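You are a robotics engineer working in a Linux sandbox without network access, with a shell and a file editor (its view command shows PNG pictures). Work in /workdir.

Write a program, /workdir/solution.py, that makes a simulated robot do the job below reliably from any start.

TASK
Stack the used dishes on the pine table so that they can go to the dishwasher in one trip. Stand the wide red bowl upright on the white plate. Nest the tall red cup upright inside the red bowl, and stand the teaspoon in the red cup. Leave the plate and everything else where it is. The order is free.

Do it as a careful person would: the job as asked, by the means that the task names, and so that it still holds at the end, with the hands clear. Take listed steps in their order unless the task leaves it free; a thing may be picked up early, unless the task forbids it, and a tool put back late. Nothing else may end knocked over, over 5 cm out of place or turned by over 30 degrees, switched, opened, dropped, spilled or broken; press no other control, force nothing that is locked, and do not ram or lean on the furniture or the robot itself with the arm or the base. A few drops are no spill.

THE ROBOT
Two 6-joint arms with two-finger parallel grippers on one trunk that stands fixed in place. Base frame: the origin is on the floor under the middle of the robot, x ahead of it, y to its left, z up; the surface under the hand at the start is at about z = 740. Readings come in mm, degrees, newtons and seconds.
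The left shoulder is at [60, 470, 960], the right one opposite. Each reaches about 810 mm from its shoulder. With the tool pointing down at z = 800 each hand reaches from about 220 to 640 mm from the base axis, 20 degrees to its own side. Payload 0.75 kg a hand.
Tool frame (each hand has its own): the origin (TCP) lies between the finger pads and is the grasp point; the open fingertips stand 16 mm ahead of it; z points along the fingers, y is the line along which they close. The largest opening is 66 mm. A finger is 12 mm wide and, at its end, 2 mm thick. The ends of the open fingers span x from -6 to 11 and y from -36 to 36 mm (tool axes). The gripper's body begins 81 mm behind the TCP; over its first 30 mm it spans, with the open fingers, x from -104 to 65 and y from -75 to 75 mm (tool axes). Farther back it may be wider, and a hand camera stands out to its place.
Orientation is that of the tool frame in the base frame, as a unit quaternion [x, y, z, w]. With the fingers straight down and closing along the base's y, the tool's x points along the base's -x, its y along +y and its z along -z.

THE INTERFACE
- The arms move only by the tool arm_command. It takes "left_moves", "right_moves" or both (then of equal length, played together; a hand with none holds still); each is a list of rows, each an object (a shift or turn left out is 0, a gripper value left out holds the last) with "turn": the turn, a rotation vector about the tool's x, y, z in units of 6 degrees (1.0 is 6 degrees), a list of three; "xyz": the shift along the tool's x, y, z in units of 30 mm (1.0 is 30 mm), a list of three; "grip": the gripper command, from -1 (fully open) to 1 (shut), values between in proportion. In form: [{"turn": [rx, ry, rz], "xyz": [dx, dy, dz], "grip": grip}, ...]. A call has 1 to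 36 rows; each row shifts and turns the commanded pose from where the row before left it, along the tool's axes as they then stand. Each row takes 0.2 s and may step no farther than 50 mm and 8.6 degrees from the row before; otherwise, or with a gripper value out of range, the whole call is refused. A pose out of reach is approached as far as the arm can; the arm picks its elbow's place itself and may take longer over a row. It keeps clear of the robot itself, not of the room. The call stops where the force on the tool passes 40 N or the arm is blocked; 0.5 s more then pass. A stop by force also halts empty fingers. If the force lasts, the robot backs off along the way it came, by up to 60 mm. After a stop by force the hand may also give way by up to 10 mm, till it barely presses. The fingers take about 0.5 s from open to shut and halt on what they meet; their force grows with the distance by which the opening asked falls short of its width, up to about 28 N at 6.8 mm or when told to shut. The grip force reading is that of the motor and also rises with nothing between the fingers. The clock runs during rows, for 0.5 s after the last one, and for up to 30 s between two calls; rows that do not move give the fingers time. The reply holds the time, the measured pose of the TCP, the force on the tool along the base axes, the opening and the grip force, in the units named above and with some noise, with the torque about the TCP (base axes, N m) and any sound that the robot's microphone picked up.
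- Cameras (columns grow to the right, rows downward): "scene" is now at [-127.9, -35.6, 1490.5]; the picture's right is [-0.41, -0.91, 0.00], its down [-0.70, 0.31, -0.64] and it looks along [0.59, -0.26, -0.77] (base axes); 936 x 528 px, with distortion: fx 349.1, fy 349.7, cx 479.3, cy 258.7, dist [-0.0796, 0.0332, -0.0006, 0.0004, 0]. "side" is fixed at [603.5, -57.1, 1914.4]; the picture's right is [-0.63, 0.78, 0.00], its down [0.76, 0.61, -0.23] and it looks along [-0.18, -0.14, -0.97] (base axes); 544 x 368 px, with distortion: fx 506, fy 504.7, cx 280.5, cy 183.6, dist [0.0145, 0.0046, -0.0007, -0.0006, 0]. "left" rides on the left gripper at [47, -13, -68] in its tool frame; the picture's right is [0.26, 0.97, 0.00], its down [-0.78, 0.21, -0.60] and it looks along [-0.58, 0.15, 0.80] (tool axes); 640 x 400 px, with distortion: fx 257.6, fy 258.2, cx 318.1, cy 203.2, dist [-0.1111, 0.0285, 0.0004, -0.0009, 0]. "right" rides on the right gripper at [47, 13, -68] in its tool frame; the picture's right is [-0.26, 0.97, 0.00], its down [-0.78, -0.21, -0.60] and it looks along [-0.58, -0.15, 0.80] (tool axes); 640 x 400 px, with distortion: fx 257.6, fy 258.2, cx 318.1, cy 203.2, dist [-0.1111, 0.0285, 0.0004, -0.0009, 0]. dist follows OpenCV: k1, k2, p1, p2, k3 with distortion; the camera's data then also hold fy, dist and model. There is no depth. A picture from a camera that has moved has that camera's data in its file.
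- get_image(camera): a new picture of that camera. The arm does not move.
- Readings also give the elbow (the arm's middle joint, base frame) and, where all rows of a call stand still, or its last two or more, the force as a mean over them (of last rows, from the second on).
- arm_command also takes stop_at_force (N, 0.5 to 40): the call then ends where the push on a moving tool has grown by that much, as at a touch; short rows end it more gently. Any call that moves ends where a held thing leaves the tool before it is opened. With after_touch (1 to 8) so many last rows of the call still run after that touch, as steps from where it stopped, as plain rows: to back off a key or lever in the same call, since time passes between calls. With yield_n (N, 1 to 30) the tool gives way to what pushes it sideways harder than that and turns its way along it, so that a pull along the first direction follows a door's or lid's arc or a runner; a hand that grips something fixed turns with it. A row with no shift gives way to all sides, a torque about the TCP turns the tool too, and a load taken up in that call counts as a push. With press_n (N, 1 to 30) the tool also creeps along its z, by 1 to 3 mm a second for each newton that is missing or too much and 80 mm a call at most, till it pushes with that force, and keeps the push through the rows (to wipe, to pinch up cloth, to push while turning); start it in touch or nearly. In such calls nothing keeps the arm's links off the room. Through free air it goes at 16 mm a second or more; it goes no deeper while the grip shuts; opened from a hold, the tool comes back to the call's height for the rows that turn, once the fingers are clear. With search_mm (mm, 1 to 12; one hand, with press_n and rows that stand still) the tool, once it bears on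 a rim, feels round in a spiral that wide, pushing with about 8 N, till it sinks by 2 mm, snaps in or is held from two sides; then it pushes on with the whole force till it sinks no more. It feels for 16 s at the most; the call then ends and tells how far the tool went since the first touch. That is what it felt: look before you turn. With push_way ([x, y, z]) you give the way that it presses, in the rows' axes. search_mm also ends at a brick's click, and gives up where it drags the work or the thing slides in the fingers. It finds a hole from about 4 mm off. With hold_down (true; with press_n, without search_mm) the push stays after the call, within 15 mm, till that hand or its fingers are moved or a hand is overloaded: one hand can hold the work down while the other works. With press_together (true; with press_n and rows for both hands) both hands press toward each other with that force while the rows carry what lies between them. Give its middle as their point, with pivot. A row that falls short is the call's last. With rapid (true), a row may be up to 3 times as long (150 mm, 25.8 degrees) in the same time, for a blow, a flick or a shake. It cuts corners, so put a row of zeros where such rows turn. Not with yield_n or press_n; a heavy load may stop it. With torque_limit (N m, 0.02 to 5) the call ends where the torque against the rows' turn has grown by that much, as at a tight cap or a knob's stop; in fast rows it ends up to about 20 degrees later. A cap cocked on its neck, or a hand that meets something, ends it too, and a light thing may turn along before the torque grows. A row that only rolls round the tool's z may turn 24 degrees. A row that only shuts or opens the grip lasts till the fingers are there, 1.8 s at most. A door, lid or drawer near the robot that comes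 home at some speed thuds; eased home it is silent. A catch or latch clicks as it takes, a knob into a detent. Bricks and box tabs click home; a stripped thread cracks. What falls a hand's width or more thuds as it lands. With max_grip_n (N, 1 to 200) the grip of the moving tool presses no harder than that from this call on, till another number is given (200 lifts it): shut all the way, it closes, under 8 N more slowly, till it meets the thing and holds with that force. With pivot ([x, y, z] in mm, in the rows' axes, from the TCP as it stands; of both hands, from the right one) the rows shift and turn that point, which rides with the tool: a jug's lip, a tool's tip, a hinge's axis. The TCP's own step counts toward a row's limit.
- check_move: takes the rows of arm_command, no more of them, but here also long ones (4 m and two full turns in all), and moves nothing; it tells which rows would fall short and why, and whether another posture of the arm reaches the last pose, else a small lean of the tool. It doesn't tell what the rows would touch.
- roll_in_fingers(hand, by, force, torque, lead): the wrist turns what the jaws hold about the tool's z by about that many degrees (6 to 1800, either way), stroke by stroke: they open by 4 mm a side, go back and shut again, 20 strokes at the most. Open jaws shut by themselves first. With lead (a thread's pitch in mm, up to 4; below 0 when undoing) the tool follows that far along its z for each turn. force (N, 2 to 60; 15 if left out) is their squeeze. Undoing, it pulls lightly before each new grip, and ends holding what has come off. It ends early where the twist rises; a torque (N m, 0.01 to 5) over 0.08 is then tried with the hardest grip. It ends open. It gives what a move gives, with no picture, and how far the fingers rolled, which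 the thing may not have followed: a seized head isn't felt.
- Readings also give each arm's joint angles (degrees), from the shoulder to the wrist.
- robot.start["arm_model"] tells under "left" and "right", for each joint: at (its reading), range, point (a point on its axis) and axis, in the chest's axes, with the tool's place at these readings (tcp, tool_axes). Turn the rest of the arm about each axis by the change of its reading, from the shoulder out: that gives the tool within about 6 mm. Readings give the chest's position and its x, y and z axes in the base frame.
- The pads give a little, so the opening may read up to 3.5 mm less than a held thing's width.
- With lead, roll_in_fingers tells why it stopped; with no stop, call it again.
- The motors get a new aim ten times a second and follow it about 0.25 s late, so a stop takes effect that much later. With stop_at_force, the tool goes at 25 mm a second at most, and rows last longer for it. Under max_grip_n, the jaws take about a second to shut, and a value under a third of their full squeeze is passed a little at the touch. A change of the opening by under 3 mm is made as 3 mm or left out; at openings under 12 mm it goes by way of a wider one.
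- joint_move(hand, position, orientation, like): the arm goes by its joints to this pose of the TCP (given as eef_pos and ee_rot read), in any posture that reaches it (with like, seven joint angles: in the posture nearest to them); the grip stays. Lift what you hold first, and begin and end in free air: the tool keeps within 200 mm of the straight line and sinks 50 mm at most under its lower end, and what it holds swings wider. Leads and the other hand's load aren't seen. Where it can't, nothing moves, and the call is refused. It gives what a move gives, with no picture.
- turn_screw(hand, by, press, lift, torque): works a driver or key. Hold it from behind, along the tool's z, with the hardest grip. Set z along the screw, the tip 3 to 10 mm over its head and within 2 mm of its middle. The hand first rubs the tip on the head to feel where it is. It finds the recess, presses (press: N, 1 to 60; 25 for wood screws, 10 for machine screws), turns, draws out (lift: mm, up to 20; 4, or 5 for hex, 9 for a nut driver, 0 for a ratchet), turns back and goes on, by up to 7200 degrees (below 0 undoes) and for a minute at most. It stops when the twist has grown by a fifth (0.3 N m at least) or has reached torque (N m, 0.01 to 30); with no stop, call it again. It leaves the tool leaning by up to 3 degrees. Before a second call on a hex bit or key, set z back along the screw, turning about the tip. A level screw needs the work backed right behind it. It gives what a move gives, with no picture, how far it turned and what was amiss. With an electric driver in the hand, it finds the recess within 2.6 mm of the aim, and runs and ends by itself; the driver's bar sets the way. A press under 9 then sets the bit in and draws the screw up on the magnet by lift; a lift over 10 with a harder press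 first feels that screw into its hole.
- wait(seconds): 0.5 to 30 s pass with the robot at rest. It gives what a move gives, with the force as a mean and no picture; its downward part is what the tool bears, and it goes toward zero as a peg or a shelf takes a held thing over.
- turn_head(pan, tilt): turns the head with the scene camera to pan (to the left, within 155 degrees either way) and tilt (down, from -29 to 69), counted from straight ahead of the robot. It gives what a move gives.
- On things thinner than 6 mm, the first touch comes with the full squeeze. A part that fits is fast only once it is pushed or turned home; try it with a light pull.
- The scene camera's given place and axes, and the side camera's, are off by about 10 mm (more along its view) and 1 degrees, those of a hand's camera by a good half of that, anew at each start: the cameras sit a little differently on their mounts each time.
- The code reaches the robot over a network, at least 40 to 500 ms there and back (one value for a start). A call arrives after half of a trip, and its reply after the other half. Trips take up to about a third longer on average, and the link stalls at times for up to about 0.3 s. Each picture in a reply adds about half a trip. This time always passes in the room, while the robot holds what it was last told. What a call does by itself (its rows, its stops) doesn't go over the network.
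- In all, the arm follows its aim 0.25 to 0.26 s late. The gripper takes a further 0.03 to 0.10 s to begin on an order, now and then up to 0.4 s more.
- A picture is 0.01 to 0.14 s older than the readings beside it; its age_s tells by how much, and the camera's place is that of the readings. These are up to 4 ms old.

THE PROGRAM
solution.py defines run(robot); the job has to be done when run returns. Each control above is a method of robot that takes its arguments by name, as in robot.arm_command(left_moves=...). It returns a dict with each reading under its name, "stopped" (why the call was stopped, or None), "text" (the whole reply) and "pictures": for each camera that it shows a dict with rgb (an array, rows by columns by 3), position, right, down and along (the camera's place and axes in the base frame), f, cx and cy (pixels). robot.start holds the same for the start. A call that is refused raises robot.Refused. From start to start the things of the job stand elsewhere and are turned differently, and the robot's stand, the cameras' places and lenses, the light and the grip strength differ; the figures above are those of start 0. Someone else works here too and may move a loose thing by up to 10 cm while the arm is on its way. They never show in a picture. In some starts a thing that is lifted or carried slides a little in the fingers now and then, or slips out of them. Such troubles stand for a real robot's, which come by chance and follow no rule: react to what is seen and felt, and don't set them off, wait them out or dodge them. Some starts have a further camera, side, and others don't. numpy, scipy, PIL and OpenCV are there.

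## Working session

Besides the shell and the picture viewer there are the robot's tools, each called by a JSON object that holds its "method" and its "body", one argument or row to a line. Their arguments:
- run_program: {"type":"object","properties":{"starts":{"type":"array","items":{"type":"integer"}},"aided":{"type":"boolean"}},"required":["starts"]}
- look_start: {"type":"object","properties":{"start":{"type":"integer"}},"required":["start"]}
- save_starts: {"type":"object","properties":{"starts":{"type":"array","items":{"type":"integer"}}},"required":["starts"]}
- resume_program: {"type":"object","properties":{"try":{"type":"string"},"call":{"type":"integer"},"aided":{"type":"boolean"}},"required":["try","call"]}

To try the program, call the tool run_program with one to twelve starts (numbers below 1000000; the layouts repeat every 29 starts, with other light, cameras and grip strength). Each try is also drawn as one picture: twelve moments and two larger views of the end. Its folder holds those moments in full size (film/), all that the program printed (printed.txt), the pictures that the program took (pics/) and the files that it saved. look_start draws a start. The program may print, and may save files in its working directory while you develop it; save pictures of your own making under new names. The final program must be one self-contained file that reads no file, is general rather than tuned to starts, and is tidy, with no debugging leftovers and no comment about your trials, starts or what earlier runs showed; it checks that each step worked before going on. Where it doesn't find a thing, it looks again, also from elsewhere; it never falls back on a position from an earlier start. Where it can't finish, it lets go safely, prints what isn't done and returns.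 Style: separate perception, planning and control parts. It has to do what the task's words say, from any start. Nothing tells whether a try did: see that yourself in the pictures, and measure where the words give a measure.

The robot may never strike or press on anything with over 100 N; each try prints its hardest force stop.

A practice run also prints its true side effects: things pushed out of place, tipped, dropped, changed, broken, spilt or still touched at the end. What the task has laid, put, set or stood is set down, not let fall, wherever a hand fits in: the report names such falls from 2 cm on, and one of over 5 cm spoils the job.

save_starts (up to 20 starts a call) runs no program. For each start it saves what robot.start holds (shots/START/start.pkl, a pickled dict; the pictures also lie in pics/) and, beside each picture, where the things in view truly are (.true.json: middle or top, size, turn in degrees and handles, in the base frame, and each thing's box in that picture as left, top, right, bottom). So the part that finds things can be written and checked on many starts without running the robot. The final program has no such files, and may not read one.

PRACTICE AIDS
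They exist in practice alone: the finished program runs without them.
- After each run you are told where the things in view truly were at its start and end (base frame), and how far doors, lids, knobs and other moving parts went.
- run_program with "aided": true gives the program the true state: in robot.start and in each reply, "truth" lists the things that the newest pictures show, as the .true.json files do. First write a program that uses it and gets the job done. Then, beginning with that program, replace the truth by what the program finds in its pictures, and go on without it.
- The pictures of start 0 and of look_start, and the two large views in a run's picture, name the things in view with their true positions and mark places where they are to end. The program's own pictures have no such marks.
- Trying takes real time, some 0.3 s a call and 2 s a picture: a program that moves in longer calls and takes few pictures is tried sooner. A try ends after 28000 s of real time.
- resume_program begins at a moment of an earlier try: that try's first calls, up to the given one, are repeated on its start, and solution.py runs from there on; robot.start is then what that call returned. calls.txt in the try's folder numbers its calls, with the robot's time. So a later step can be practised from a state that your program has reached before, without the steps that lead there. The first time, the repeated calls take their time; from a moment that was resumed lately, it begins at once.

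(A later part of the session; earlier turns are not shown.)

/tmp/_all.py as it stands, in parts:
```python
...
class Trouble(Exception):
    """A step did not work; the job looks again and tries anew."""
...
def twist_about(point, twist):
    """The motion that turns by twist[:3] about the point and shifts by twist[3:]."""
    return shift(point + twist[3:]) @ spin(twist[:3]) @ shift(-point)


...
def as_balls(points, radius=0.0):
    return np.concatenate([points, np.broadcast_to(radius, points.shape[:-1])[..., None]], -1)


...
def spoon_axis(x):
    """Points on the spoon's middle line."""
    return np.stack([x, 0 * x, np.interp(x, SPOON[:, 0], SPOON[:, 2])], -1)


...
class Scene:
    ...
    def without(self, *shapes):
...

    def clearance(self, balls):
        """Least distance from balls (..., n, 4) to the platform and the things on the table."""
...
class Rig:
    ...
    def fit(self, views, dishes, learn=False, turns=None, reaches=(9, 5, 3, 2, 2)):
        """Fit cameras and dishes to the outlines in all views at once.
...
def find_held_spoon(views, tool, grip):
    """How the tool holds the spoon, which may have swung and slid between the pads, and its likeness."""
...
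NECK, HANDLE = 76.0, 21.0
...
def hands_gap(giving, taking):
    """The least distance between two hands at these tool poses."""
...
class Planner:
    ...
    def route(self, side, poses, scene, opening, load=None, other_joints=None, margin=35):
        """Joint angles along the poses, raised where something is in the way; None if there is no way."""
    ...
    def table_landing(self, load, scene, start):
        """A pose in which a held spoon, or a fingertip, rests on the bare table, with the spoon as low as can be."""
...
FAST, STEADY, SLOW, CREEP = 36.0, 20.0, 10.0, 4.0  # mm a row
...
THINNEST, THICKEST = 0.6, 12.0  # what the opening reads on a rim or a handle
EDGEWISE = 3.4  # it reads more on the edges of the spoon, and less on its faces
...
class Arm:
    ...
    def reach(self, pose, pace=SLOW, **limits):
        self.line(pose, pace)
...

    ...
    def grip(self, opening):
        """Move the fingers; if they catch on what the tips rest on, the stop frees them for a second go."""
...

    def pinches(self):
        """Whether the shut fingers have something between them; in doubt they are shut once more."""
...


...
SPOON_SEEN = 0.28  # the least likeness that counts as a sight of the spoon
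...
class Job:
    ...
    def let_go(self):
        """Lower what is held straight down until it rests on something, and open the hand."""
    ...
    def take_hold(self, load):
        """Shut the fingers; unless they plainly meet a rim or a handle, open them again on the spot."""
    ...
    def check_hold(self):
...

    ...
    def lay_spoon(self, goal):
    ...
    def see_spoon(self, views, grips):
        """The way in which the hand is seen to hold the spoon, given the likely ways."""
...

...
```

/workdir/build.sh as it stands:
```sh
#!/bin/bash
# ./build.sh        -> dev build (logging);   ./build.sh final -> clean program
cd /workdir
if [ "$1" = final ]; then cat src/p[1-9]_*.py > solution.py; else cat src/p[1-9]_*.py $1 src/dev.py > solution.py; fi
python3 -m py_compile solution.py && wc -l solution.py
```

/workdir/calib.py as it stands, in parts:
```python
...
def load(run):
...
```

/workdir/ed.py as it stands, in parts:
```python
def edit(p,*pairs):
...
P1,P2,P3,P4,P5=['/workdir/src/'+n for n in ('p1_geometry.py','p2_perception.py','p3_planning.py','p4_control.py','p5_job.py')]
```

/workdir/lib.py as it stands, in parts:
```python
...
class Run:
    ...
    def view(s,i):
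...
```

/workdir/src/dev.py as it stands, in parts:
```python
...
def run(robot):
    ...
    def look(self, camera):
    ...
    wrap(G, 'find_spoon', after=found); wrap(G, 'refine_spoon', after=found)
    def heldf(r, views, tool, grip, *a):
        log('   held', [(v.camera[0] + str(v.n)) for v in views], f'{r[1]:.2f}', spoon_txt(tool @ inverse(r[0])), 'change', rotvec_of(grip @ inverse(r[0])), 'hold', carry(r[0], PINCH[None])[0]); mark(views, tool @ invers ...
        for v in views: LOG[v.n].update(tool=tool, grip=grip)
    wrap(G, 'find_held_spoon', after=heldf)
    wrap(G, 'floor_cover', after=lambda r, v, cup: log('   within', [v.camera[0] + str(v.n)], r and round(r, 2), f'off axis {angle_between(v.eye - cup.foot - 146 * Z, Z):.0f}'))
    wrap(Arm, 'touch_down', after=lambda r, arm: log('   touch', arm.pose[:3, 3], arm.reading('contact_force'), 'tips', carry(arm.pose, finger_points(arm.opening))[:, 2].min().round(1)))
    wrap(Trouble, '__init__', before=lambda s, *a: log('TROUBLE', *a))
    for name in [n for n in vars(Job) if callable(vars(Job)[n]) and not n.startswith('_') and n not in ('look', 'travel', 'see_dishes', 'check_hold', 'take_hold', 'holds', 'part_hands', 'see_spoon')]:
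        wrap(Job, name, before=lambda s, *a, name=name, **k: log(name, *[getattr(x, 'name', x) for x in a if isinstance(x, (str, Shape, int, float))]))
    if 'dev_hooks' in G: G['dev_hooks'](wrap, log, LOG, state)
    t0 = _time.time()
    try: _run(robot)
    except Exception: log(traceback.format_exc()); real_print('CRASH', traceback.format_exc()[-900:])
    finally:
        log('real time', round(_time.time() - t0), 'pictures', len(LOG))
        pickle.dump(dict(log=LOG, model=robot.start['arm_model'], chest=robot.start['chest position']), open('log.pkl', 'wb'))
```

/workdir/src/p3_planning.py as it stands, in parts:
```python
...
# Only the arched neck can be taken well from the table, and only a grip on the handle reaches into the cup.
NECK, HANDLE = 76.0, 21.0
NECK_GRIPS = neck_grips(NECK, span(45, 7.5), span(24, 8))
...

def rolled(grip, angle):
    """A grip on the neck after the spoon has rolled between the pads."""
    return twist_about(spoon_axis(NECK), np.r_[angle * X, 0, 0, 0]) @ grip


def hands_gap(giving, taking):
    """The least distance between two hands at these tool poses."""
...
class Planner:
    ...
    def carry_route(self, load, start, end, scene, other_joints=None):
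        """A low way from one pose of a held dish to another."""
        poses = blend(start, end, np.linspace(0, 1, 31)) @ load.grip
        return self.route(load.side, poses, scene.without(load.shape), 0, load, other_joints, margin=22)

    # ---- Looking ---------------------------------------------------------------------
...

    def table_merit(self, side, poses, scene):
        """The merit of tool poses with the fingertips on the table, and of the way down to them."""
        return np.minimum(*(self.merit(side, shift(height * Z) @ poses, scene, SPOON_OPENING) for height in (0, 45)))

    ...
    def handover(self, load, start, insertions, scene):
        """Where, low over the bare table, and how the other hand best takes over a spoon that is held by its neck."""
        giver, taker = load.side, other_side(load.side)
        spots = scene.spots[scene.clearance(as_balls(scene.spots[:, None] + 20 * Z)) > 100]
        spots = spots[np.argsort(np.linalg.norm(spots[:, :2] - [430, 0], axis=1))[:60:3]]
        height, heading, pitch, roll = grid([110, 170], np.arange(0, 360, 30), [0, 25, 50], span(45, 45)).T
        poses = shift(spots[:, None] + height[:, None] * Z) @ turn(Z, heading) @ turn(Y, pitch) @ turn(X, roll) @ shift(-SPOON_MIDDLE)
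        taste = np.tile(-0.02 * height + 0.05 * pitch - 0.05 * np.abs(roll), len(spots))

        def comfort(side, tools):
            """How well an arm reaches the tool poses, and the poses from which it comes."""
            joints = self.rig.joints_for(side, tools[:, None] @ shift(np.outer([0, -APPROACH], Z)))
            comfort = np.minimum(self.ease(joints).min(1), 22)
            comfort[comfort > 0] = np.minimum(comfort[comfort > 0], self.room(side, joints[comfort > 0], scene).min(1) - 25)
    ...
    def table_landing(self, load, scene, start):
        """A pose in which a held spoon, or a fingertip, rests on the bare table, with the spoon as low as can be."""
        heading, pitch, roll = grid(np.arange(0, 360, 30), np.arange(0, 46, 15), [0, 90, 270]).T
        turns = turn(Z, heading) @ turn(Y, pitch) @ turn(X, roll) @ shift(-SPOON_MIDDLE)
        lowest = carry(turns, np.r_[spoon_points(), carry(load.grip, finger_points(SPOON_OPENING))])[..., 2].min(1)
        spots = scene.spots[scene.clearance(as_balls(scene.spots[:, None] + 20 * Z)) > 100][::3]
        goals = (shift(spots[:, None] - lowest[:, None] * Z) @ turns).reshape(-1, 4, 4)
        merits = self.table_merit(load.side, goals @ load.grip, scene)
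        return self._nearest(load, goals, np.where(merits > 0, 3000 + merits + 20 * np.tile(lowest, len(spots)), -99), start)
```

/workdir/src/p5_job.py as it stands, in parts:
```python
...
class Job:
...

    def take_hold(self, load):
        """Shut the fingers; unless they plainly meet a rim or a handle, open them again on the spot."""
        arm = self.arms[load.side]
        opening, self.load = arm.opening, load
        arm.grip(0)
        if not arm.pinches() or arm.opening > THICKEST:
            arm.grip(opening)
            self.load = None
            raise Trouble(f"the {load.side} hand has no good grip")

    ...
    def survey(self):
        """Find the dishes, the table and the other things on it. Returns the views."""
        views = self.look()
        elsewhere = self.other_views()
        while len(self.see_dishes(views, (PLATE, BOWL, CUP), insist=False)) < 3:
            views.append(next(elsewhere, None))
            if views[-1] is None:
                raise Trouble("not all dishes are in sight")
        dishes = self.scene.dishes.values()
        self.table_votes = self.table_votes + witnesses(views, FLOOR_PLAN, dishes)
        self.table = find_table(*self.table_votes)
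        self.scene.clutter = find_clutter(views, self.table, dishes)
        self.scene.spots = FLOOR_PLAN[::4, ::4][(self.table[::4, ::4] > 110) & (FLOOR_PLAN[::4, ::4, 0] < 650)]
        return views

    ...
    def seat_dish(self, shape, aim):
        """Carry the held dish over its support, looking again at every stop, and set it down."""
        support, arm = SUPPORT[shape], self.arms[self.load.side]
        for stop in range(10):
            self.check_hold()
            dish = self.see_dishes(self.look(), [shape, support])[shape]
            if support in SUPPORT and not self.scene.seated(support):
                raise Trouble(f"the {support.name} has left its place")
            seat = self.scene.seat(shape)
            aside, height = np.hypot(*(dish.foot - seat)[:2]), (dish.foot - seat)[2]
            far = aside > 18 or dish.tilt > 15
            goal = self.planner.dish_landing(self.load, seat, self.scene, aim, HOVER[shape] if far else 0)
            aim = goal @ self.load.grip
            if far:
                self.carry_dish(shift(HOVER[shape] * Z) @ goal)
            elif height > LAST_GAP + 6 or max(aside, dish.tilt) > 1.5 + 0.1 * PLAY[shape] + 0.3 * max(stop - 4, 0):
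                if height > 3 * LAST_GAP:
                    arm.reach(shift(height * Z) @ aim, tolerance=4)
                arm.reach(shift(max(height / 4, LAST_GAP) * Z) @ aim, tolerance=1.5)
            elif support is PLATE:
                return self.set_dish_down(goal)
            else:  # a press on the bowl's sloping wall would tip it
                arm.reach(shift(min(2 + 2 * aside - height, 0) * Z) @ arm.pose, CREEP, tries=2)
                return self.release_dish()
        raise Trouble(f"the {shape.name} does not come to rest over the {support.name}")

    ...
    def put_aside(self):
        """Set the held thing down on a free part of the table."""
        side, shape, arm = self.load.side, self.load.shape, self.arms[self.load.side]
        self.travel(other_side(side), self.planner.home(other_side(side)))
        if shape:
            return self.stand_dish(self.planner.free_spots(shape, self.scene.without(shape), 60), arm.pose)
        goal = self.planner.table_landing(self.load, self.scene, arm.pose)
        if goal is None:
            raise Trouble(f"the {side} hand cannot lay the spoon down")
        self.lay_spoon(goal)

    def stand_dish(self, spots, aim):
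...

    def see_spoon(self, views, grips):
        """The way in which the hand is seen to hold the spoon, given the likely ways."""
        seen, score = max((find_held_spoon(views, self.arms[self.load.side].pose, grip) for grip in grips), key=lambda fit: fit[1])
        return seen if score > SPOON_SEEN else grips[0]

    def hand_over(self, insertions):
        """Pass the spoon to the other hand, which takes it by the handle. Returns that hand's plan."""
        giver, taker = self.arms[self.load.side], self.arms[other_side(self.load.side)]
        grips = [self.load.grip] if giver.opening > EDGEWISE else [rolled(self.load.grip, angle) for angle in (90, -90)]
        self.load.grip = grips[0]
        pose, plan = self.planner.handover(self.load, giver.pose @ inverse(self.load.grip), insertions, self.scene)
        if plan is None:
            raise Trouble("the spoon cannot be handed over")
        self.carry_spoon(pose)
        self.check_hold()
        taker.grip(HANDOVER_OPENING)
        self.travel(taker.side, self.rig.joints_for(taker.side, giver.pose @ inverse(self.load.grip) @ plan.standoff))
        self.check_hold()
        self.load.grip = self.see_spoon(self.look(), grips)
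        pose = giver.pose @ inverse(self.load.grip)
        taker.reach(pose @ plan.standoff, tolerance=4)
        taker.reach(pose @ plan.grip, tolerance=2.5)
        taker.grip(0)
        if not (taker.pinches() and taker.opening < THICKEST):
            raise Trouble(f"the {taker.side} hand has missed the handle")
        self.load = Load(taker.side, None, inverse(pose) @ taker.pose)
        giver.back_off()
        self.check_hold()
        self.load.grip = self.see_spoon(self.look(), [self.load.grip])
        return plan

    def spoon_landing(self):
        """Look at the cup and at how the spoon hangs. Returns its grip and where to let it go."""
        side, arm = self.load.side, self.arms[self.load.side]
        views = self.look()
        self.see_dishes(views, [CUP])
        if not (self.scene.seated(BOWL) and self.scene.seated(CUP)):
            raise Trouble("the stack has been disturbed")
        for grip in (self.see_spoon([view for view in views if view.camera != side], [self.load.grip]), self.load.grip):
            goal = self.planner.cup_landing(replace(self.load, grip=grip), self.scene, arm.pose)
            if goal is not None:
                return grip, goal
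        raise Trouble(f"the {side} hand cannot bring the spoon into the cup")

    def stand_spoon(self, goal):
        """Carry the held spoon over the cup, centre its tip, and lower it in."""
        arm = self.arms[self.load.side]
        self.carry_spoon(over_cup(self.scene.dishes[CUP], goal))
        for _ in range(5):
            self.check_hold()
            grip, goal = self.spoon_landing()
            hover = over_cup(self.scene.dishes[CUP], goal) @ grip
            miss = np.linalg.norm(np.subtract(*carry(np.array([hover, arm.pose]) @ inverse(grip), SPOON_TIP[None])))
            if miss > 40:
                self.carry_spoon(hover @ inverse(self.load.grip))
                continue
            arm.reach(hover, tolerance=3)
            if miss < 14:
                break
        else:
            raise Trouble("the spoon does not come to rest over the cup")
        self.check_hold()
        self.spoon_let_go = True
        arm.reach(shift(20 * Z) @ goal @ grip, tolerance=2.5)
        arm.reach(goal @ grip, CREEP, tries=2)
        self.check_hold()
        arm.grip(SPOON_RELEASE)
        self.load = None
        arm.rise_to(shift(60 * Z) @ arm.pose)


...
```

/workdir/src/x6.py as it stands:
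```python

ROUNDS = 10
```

```bash
cd /workdir; cat ed.py; cat t30.py; cat > e1.py <<'E'
from ed import *
edit(P3,
("NECK, HANDLE = 76.0, 21.0", "NECK, HANDLE = 64.0, 21.0"),
('''def rolled(grip, angle):
    """A grip on the neck after the spoon has rolled between the pads."""
    return twist_about(spoon_axis(NECK), np.r_[angle * X, 0, 0, 0]) @ grip


''', ''),
('''        return self.route(load.side, poses, scene.without(load.shape), 0, load, other_joints, margin=22)
''', '''        for margin in (22, 10):
            path = self.route(load.side, poses, scene.without(load.shape), 0, load, other_joints, margin)
            if path is not None:
                return path
        return None
'''),
)
edit(P5,
('''    def take_hold(self, load):
        """Shut the fingers; unless they plainly meet a rim or a handle, open them again on the spot."""
        arm = self.arms[load.side]
        opening, self.load = arm.opening, load
        arm.grip(0)
        if not arm.pinches() or arm.opening > THICKEST:
''', '''    def take_hold(self, load):
        """Shut the fingers; unless they plainly meet a rim or the spoon's edges, open them again on the spot."""
        arm = self.arms[load.side]
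        opening, self.load = arm.opening, load
        arm.grip(0)
        if not (arm.pinches() and (THINNEST if load.shape else EDGEWISE) < arm.opening < THICKEST):
'''),
('''        goal = self.planner.table_landing(self.load, self.scene, arm.pose)
        if goal is None:
            raise Trouble(f"the {side} hand cannot lay the spoon down")
        self.lay_spoon(goal)
''', '''        goal = self.planner.table_landing(self.load, self.scene, arm.pose)
        if goal is None:
            return self.let_go()
        self.lay_spoon(goal)
'''),
('''    def see_spoon(self, views, grips):
        """The way in which the hand is seen to hold the spoon, given the likely ways."""
        seen, score = max((find_held_spoon(views, self.arms[self.load.side].pose, grip) for grip in grips), key=lambda fit: fit[1])
        return seen if score > SPOON_SEEN else grips[0]
''', '''    def seen_grip(self, views):
        """The way in which the hand is seen to hold the spoon, or else the way in which it last did."""
        seen, score = find_held_spoon(views, self.arms[self.load.side].pose, self.load.grip)
        return seen if score > SPOON_SEEN else self.load.grip
'''),
('''        grips = [self.load.grip] if giver.opening > EDGEWISE else [rolled(self.load.grip, angle) for angle in (90, -90)]
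        self.load.grip = grips[0]
''', ''),
('''        self.check_hold()
        self.load.grip = self.see_spoon(self.look(), grips)
''', '''        self.check_hold()
        if giver.opening < EDGEWISE:
            raise Trouble("the spoon has rolled in the fingers")
        self.load.grip = self.seen_grip(self.look())
'''),
("self.see_spoon(self.look(), [self.load.grip])", "self.seen_grip(self.look())"),
("self.see_spoon([view for view in views if view.camera != side], [self.load.grip])", "self.seen_grip([view for view in views if view.camera != side])"),
('''        arm.reach(goal @ grip, CREEP, tries=2)
        self.check_hold()
''', '''        arm.reach(goal @ grip, CREEP, tries=2)
'''),
)
E
python3 e1.py; sed -i "s/'see_spoon'/'seen_grip'/" src/dev.py; (time python3 t30.py 0) > /tmp/a0 2>&1 & (time python3 t30.py 1) > /tmp/a1 2>&1; wait; cat /tmp/a0 /tmp/a1 | cut -c1-200
```

```text
def edit(p,*pairs):
    s=open(p).read()
    for a,b in pairs:
        assert s.count(a)==1,(s.count(a),a)
        s=s.replace(a,b)
    open(p,'w').write(s)
def between(p,a,b,new):
    s=open(p).read(); i=s.index(a); j=s.index(b,i) if b else len(s)
    open(p,'w').write(s[:i]+new+s[j:])
P1,P2,P3,P4,P5=['/workdir/src/'+n for n in ('p1_geometry.py','p2_perception.py','p3_planning.py','p4_control.py','p5_job.py')]
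from lib import *
for st in range(int(sys.argv[1]),29,2):
    s=start(st); tr=truth(st)
    rig=Rig({k:Kinematics(s['arm_model'][k],np.array(s['chest position'])) for k in SIDES}); P=Planner(rig)
    t=tr['teaspoon']; t0=time.time()
    sc=Scene({sh:Dish(sh,shift([*tr[n]['centre'][:2],740])) for n,sh in NM.items()},lying_spoon([*t['centre'][:2],t['yaw']]),None,grid(np.arange(330,620,40),np.arange(-360,220,40),[740]))
    for sh in (BOWL,CUP): sc.dishes[sh]=Dish(sh,shift(sc.seat(sh)))
    out=f"{st:2d} pl{sc.dishes[PLATE].foot[:2].round()} sp{np.round(t['centre'][:2])} {t['yaw']:5.0f}"
    ins={k:P.insertions(k,sc) for k in SIDES}; out+=f" ins{[round(max([x[2] for x in ins[k]],default=-99)) for k in SIDES]}"
    p=P.spoon_pickup(sc,ins)
    if not p:
        q=P.spoon_relocation(sc,ins)
        if q: sc.spoon=q.goal; out+=f' reloc {q.side[0]} {carry(q.goal,SPOON_MIDDLE[None])[0,:2]}'; p=P.spoon_pickup(sc,ins)
    if p:
        t1=time.time(); pose,o=P.handover(Load(p.side,None,p.grip),sc.spoon,ins[other_side(p.side)],sc)
        out+=f' | {p.side[0]} m{p.merit:4.1f} lean{angle_between(-p.grip[:3,2],Z):3.0f} at{carry(pose,SPOON_MIDDLE[None])[0]} x{pose[:3,0]} beta{angle_between(o.grip[:3,2],X):.0f} gap{hands_gap(p.grip,o.grip):.0f} fall{carry(o.goal,SPOON_TIP[None])[0,2]-7-sc.dishes[CUP].foot[2]:3.0f} {time.time()-t1:.1f}s'
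    else: out+=' | NONE'
    print(out,f'{time.time()-t0:.1f}s',flush=True)
 0 pl[ 333. -312.] sp[269. -46.]  -169 ins[-99, 14] | l m64.8 lean  0 at[330.   0. 850.] x[-0.5  0.8 -0.4] beta5 gap27 fall  8 0.2s 1.8s
 2 pl[ 320. -115.] sp[277.  72.]    88 ins[2, 14] | l m65.7 lean 11 at[450.  40. 850.] x[ 0.   0.6 -0.8] beta5 gap28 fall  8 0.2s 2.5s
 4 pl[ 331. -159.] sp[325. 164.]   133 ins[-99, 14] | l m74.3 lean  0 at[410.  80. 850.] x[ 0.   0.6 -0.8] beta5 gap27 fall  8 0.2s 1.6s
 6 pl[ 288. -202.] sp[276. 181.]  -159 ins[-99, 14] | l m73.4 lean  0 at[330.  40. 910.] x[-0.5  0.8 -0.4] beta5 gap27 fall  8 0.2s 1.7s
 8 pl[361. -16.] sp[349. 278.]    18 ins[11, 14] | l m67.2 lean  0 at[370. 200. 910.] x[ 0.   0.6 -0.8] beta21 gap27 fall  8 0.2s 1.6s
10 pl[292. -60.] sp[376. 142.]    -9 ins[11, 14] | l m75.4 lean  0 at[370. 160. 910.] x[ 0.3  0.6 -0.8] beta5 gap27 fall  8 0.2s 1.6s
12 pl[ 324. -283.] sp[484.  59.]   106 ins[-99, 14] | l m71.9 lean 38 at[450.   0. 910.] x[ 0.   0.9 -0.4] beta5 gap31 fall  8 0.2s 1.8s
14 pl[321.  52.] sp[391. 343.]   -81 ins[14, 11] | l m64.4 lean  0 at[530. -40. 910.] x[-0.3  0.6 -0.8] beta40 gap27 fall 10 0.2s 1.4s
16 pl[390.  18.] sp[424. 257.]   -79 ins[11, 11] | l m54.0 lean  7 at[570. -80. 910.] x[-0.3  0.6 -0.8] beta40 gap28 fall 10 0.1s 1.6s
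18 pl[ 321. -305.] sp[363.  46.]    42 ins[-99, 14] | l m75.4 lean  0 at[450.   0. 850.] x[ 0.   0.6 -0.8] beta5 gap27 fall  8 0.3s 1.8s
20 pl[370.  48.] sp[294. 286.]   110 ins[14, 10] | l m59.6 lean  0 at[570. -40. 910.] x[-0.3  0.6 -0.8] beta40 gap27 fall 14 0.1s 1.3s
22 pl[333. -64.] sp[337. 155.]   123 ins[10, 14] | l m73.2 lean  0 at[450. 120. 910.] x[ 0.3  0.6 -0.8] beta21 gap27 fall  8 0.2s 1.5s
24 pl[ 330. -209.] sp[349.  47.]   -88 ins[-99, 14] | l m73.8 lean  0 at[330. 120. 850.] x[ 0.3  0.6 -0.8] beta21 gap27 fall  8 0.2s 1.5s
26 pl[429. -20.] sp[670. 214.]    95 ins[10, 11] | l m37.5 lean 32 at[330. 160. 910.] x[ 0.   0.9 -0.4] beta40 gap28 fall 10 0.1s 1.2s
28 pl[312.  38.] sp[272. 359.]   -88 ins[14, 11] | l m56.5 lean 18 at[530.   0. 910.] x[ 0.   0.6 -0.8] beta21 gap28 fall 12 0.1s 1.2s

real	0m24.819s
user	0m21.258s
sys	0m3.089s
 1 pl[328.  75.] sp[297. 295.]    36 ins[14, 10] | l m66.2 lean  8 at[530.   0. 910.] x[-0.3  0.6 -0.8] beta40 gap24 fall 14 0.1s 1.5s
 3 pl[287.   4.] sp[319. 227.]   -10 ins[14, 14] | l m73.2 lean  7 at[450. 120. 910.] x[ 0.   0.6 -0.8] beta21 gap29 fall  8 0.2s 1.6s
 5 pl[ 317. -145.] sp[484. 187.]    12 ins[-11, 14] | l m76.4 lean  0 at[370. 120. 850.] x[ 0.3  0.6 -0.8] beta21 gap27 fall  8 0.2s 1.6s
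 7 pl[ 330. -145.] sp[320. 210.]   -62 ins[-99, 14] | l m74.9 lean  0 at[330. 120. 850.] x[ 0.3  0.6 -0.8] beta21 gap27 fall  8 0.2s 1.6s
 9 pl[ 323. -171.] sp[310.  73.]  -143 ins[-99, 14] | l m73.3 lean  0 at[370. 120. 850.] x[ 0.3  0.6 -0.8] beta21 gap27 fall  8 0.2s 1.6s
11 pl[287.   3.] sp[377. 226.]  -179 ins[14, 14] | l m71.6 lean  0 at[450. 120. 910.] x[ 0.   0.6 -0.8] beta21 gap27 fall  8 0.2s 1.6s
13 pl[473.   6.] sp[588. 218.]   -54 ins[10, 7] | l m57.2 lean 15 at[330. 160. 910.] x[ 0.   0.6 -0.8] beta40 gap22 fall 14 0.1s 1.3s
15 pl[ 335. -316.] sp[477.  43.]   148 ins[-99, 14] | l m69.8 lean 30 at[450.   0. 850.] x[ 0.   0.9 -0.4] beta5 gap31 fall  8 0.2s 1.7s
17 pl[ 324. -196.] sp[312.  53.]  -135 ins[-99, 14] | l m73.2 lean  0 at[370.   0. 910.] x[-0.5  0.8 -0.4] beta5 gap27 fall  8 0.2s 1.6s
19 pl[ 326. -108.] sp[305. 106.]    33 ins[4, 14] | l m73.7 lean  7 at[490.  80. 910.] x[ 0.   0.6 -0.8] beta21 gap29 fall  8 0.2s 2.1s
21 pl[308. -82.] sp[372. 199.]   109 ins[10, 14] | l m74.9 lean  0 at[330. 120. 850.] x[ 0.3  0.6 -0.8] beta21 gap27 fall  8 0.2s 1.8s
23 pl[328.  15.] sp[385. 245.]  -103 ins[14, 11] | l m61.5 lean  0 at[530.   0. 910.] x[-0.3  0.6 -0.8] beta40 gap27 fall 10 0.1s 1.3s
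25 pl[ 312. -131.] sp[322.  79.]    89 ins[-5, 14] | l m75.2 lean  0 at[450.  40. 850.] x[ 0.   0.6 -0.8] beta5 gap27 fall  8 0.2s 2.2s
27 pl[ 309. -184.] sp[353.  57.]    59 ins[-99, 14] | l m75.6 lean  0 at[410.   0. 850.] x[ 0.   0.6 -0.8] beta5 gap27 fall  8 0.2s 1.6s

real	0m23.911s
user	0m20.469s
sys	0m2.881s
```

View /workdir/runs/028_start13/film.png

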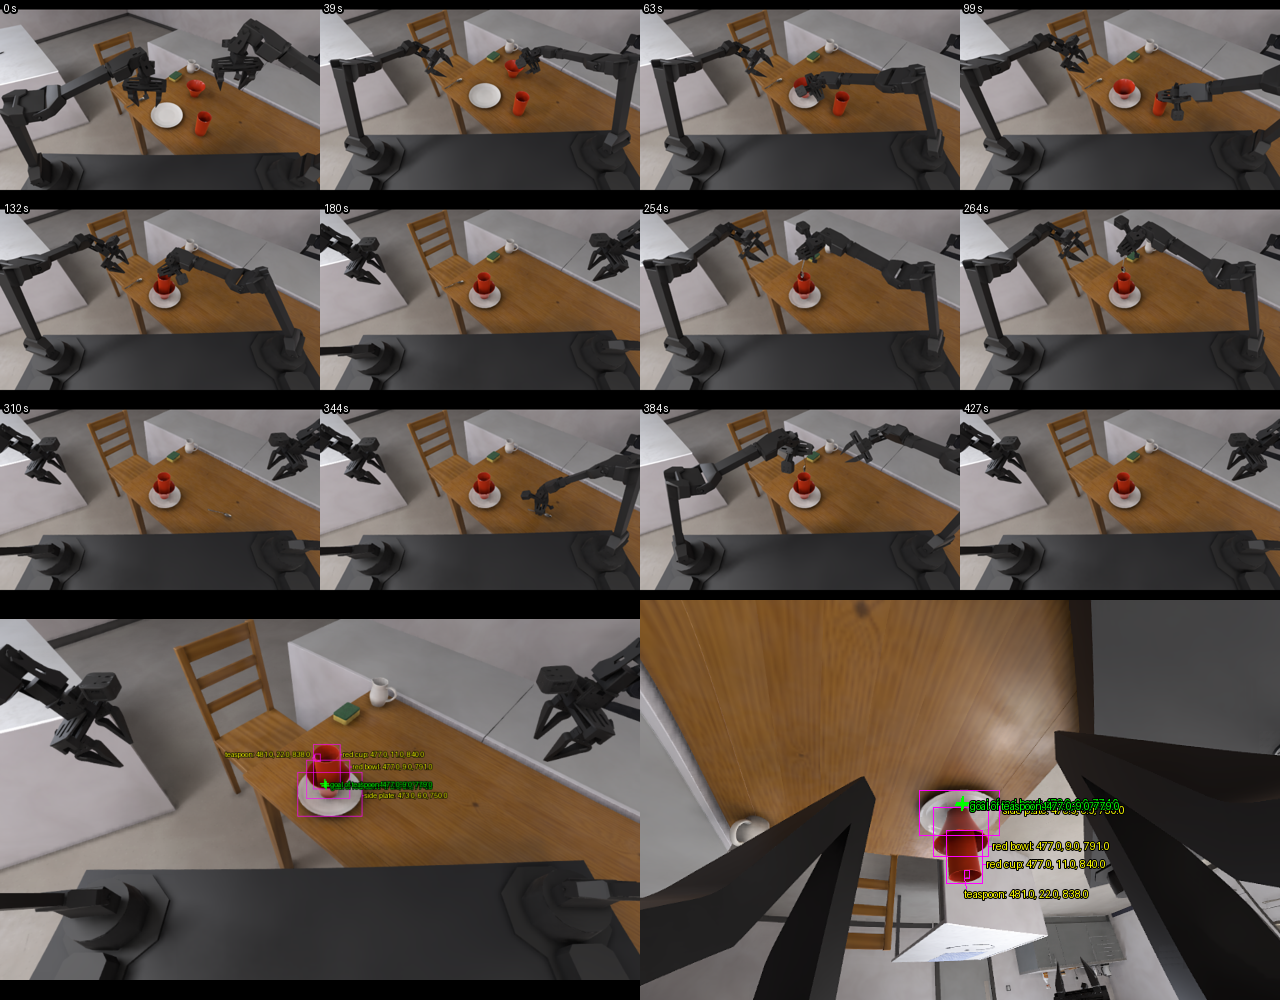

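```bash
cd /workdir; cat brief.sh
```

```text
#!/bin/bash
# ./brief.sh RUN : compact log
for d in runs/$1*; do echo "== $d"; grep -E "TROUBLE|PRINT|grip 0|touch|held|spoon \[|within|move_|real time|Error|put_aside" $d/out.txt | grep -v "PRINT Trying" | cut -c1-${2:-190}; done
```

```bash
cd /workdir; cat > e1.py <<'E'
from ed import *
edit(P5,
("(self.table[::4, ::4] > 110)", "(self.table[::4, ::4] > 90)"),
('''        if giver.opening < EDGEWISE:
            raise Trouble("the spoon has rolled in the fingers")
        self.load.grip = self.seen_grip(self.look())
''', '''        self.load.grip = self.seen_grip(self.look())
        if giver.opening < EDGEWISE or hands_gap(self.load.grip, plan.grip) < 6:
            raise Trouble("the spoon has shifted in the fingers")
'''))
edit(P3,
('''        spots = scene.spots[scene.clearance(as_balls(scene.spots[:, None] + 20 * Z)) > 100]
        spots = spots[np.argsort(np.linalg.norm(spots[:, :2] - [430, 0], axis=1))[:60:3]]
''', '''        spots = self.bare_spots(scene)[:60:3]
'''),
('''        spots = scene.spots[scene.clearance(as_balls(scene.spots[:, None] + 20 * Z)) > 100][::3]
''', '''        spots = self.bare_spots(scene)[::2]
'''),
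('''    def table_merit(self, side, poses, scene):
''', '''    def bare_spots(self, scene):
        """Places on the table with room for the spoon in any direction, first those that both hands reach best."""
        spots = scene.spots[scene.clearance(as_balls(scene.spots[:, None] + 20 * Z)) > 90]
        return spots[np.argsort(np.linalg.norm(spots[:, :2] - [430, 0], axis=1))]

    def table_merit(self, side, poses, scene):
'''))
E
python3 e1.py; ./build.sh src/x6.py
```

```text
2133 solution.py
```

{"method": "run_program", "body": {
  "starts": [71],
  "aided": true
}}

```text
start 71: the program ran to its end; ended at 219 s after 195 calls; force stops 0; side effects: none; picture: runs/031_start71/film.png
truly, at the start (base frame, mm): red bowl middle [663.0, -194.0, 785.0], turned -97.0 degrees; side plate middle [473.0, 6.0, 750.0], turned 85.0 degrees; red cup middle [354.0, -186.0, 813.0], turned -115.0 degrees; teaspoon middle [588.0, 218.0, 747.0], turned -54.0 degrees
truly, at the end (base frame, mm): red bowl middle [482.0, 10.0, 791.0], turned -93.0 degrees; side plate middle [473.0, 6.0, 750.0], turned 85.0 degrees; red cup middle [482.0, 12.0, 840.0], turned -107.0 degrees; teaspoon middle [494.0, 3.0, 839.0], turned 110.0 degrees
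Done: the bowl is on the plate, the cup in the bowl and the spoon in the cup.
```

```bash
cd /workdir; sed -n '/seat_dish bowl/,/move_dish cup/p' runs/031_start71/out.txt | cut -c1-250
```

```text
[  45.4] seat_dish bowl
[  45.4]    fit ['s14', 'l15', 'r16'] L  | plate [468.8   2.4 740.2] t0.1 168/168 err[-4.2 -3.6  0.2] T0 | bowl [ 668.9 -193.6  762.9] t4.3 182/195 err[-3.4 -5.5 -1.7] T4 | cup [ 350.1 -189.3  739.9] t0.1 252/254 err[-3.9 -3.3 -0.1] T0
[  45.4] carry_dish
[  49.8]       r pace20 at [422.5 -21.5 884.2] off [ 3.4  2.1 23. ] 2.9deg F [-12.2, -17.4, -0.7] w 3.0
[  49.8]    fit ['s17', 'l18', 'r19'] L  | plate [470.3   2.7 740. ] t0.0 149/149 err[-2.7 -3.3  0. ] T0 | bowl [472.6   7.7 811.3] t2.2 161/214 err[-2.4 -4.7 -0.3] T2 | cup [ 351.6 -189.6  740. ] t0.1 169/171 err[-2.5 -3.5 -0. ] T0
[  51.6]       r pace10 at [422.7 -24.2 889.9] off [ 1.2 -1.1  3.9] 0.8deg F [-4.0, -5.9, -8.0] w 3.0
[  52.4]       r pace10 at [422.  -22.2 892.1] off [0.5 0.9 6. ] 0.9deg F [-6.1, -8.8, -7.0] w 3.0
[  53.1]       r pace10 at [421.4 -21.1 894.1] off [-0.2  1.9  8. ] 0.6deg F [-8.0, -10.5, -3.2] w 3.0
[  53.9]       r pace10 at [422.2 -19.6 895.2] off [0.7 3.5 9.2] 1.1deg F [1.3, 2.8, 1.6] w 3.0
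[  54.7]       r pace10 at [421.6 -21.7 892. ] off [0.1 1.3 5.9] 0.4deg F [-6.5, -8.0, 1.2] w 3.0
[  56.3]       r pace10 at [424.  -21.3 845.7] off [2.5 1.8 8.2] 0.6deg F [3.0, 4.4, 5.2] w 3.0
[  57.3]       r pace10 at [423.5 -23.5 838.6] off [ 2.  -0.4  1.1] 0.2deg F [3.9, 4.5, 6.4] w 3.0
[  58.1]       r pace10 at [423.1 -24.5 837.2] off [ 1.6 -1.4 -0.3] 0.2deg F [3.7, 3.8, 5.6] w 3.0
[  58.9]       r pace10 at [421.5 -23.9 835. ] off [ 0.  -0.8 -2.5] 0.2deg F [-5.4, -8.8, 2.8] w 3.0
[  59.6]       r pace10 at [420.3 -24.5 834.5] off [-1.3 -1.4 -3. ] 0.5deg F [-5.9, -9.2, -0.1] w 3.0
[  59.6]    fit ['s20', 'l21', 'r22'] L  | plate [470.4   2.8 740. ] t0.0 126/127 err[-2.6 -3.2 -0. ] T0 | bowl [469.   -0.3 758.6] t0.8 179/230 err[-2.8 -4.7 -0.9] T1 | cup [ 351.5 -189.5  740. ] t0.1 143/146 err[-2.5 -3.4 -0. ] T0
[  59.6] set_dish_down
[  62.4]    touch [421.5 -20.2 819.9] [-1.2, -0.6, 9.2] tips 803.8
[  62.4]    fit ['s23', 'l24', 'r25'] L  | plate [470.6   3.  740. ] t0.0 119/120 err[-2.4 -3.   0. ] T0 | bowl [471.1   5.1 745.9] t0.4 187/228 err[-3.  -4.1 -0.6] T0 | cup [ 351.8 -189.5  740. ] t0.1 132/139 err[-2.3 -3.4 -0. ] T0
[  62.4] release_dish
[  64.6]    right grip 44.0 -> 44.0 0.0 [420.6 -20.3 815.7] F [2.2, 4.1, 5.6]
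[  65.3]       r pace10 at [419.4 -21.9 814.9] off [ -1.2  -1.6 -12.9] 0.7deg F [-4.7, -6.6, 0.1] w 44.0
[  66.3]       r pace10 at [417.2 -22.8 814.3] off [ -3.4  -2.5 -13.5] 1.4deg F [-0.9, -0.7, -4.0] w 44.0
[  67.3]       r pace10 at [416.8 -21.8 817. ] off [ -3.8  -1.4 -10.7] 1.2deg F [2.8, 3.9, -7.3] w 44.0
[  68.1]       r pace10 at [419.9 -21.  823.6] off [-0.7 -0.7 -4.2] 0.5deg F [-1.7, -2.6, -9.0] w 44.0
[  70.1]       r pace10 at [393.  -33.9 881.6] off [3.  2.3 2.6] 0.9deg F [12.1, 15.4, -3.7] w 44.0
[  70.1] withdraw
[  73.9]       r pace36 at [ 316.5 -436.1 1079.2] off [ 2.6  0.4 -6.7] 0.9deg F [12.2, -0.6, 5.0] w 44.0
[  75.7]    right grip 66.0 -> 66.0 0.1 [ 311.5 -437.7 1082.6] F [-5.8, 0.0, -8.2]
[  78.6]       l pace36 at [ 319.5  425.  1092.1] off [ 0.5 -0.8 -0.3] 1.3deg F [12.4, 0.8, 5.6] w 66.0
[  78.6] survey
[  78.6] other_views
[  78.6]    fit ['s26', 'l27', 'r28'] L  | plate [470.2   3.  740. ] t0.1 149/152 err[-2.8 -3.  -0. ] T0 | bowl [471.5   5.1 746.8] t0.1 380/402 err[-2.5 -4.8  0.3] T0 | cup [ 351.5 -189.7  740. ] t0.1 415/422 err[-2.4 -3.7 -0. ] T0
[  78.6] move_dish cup
```

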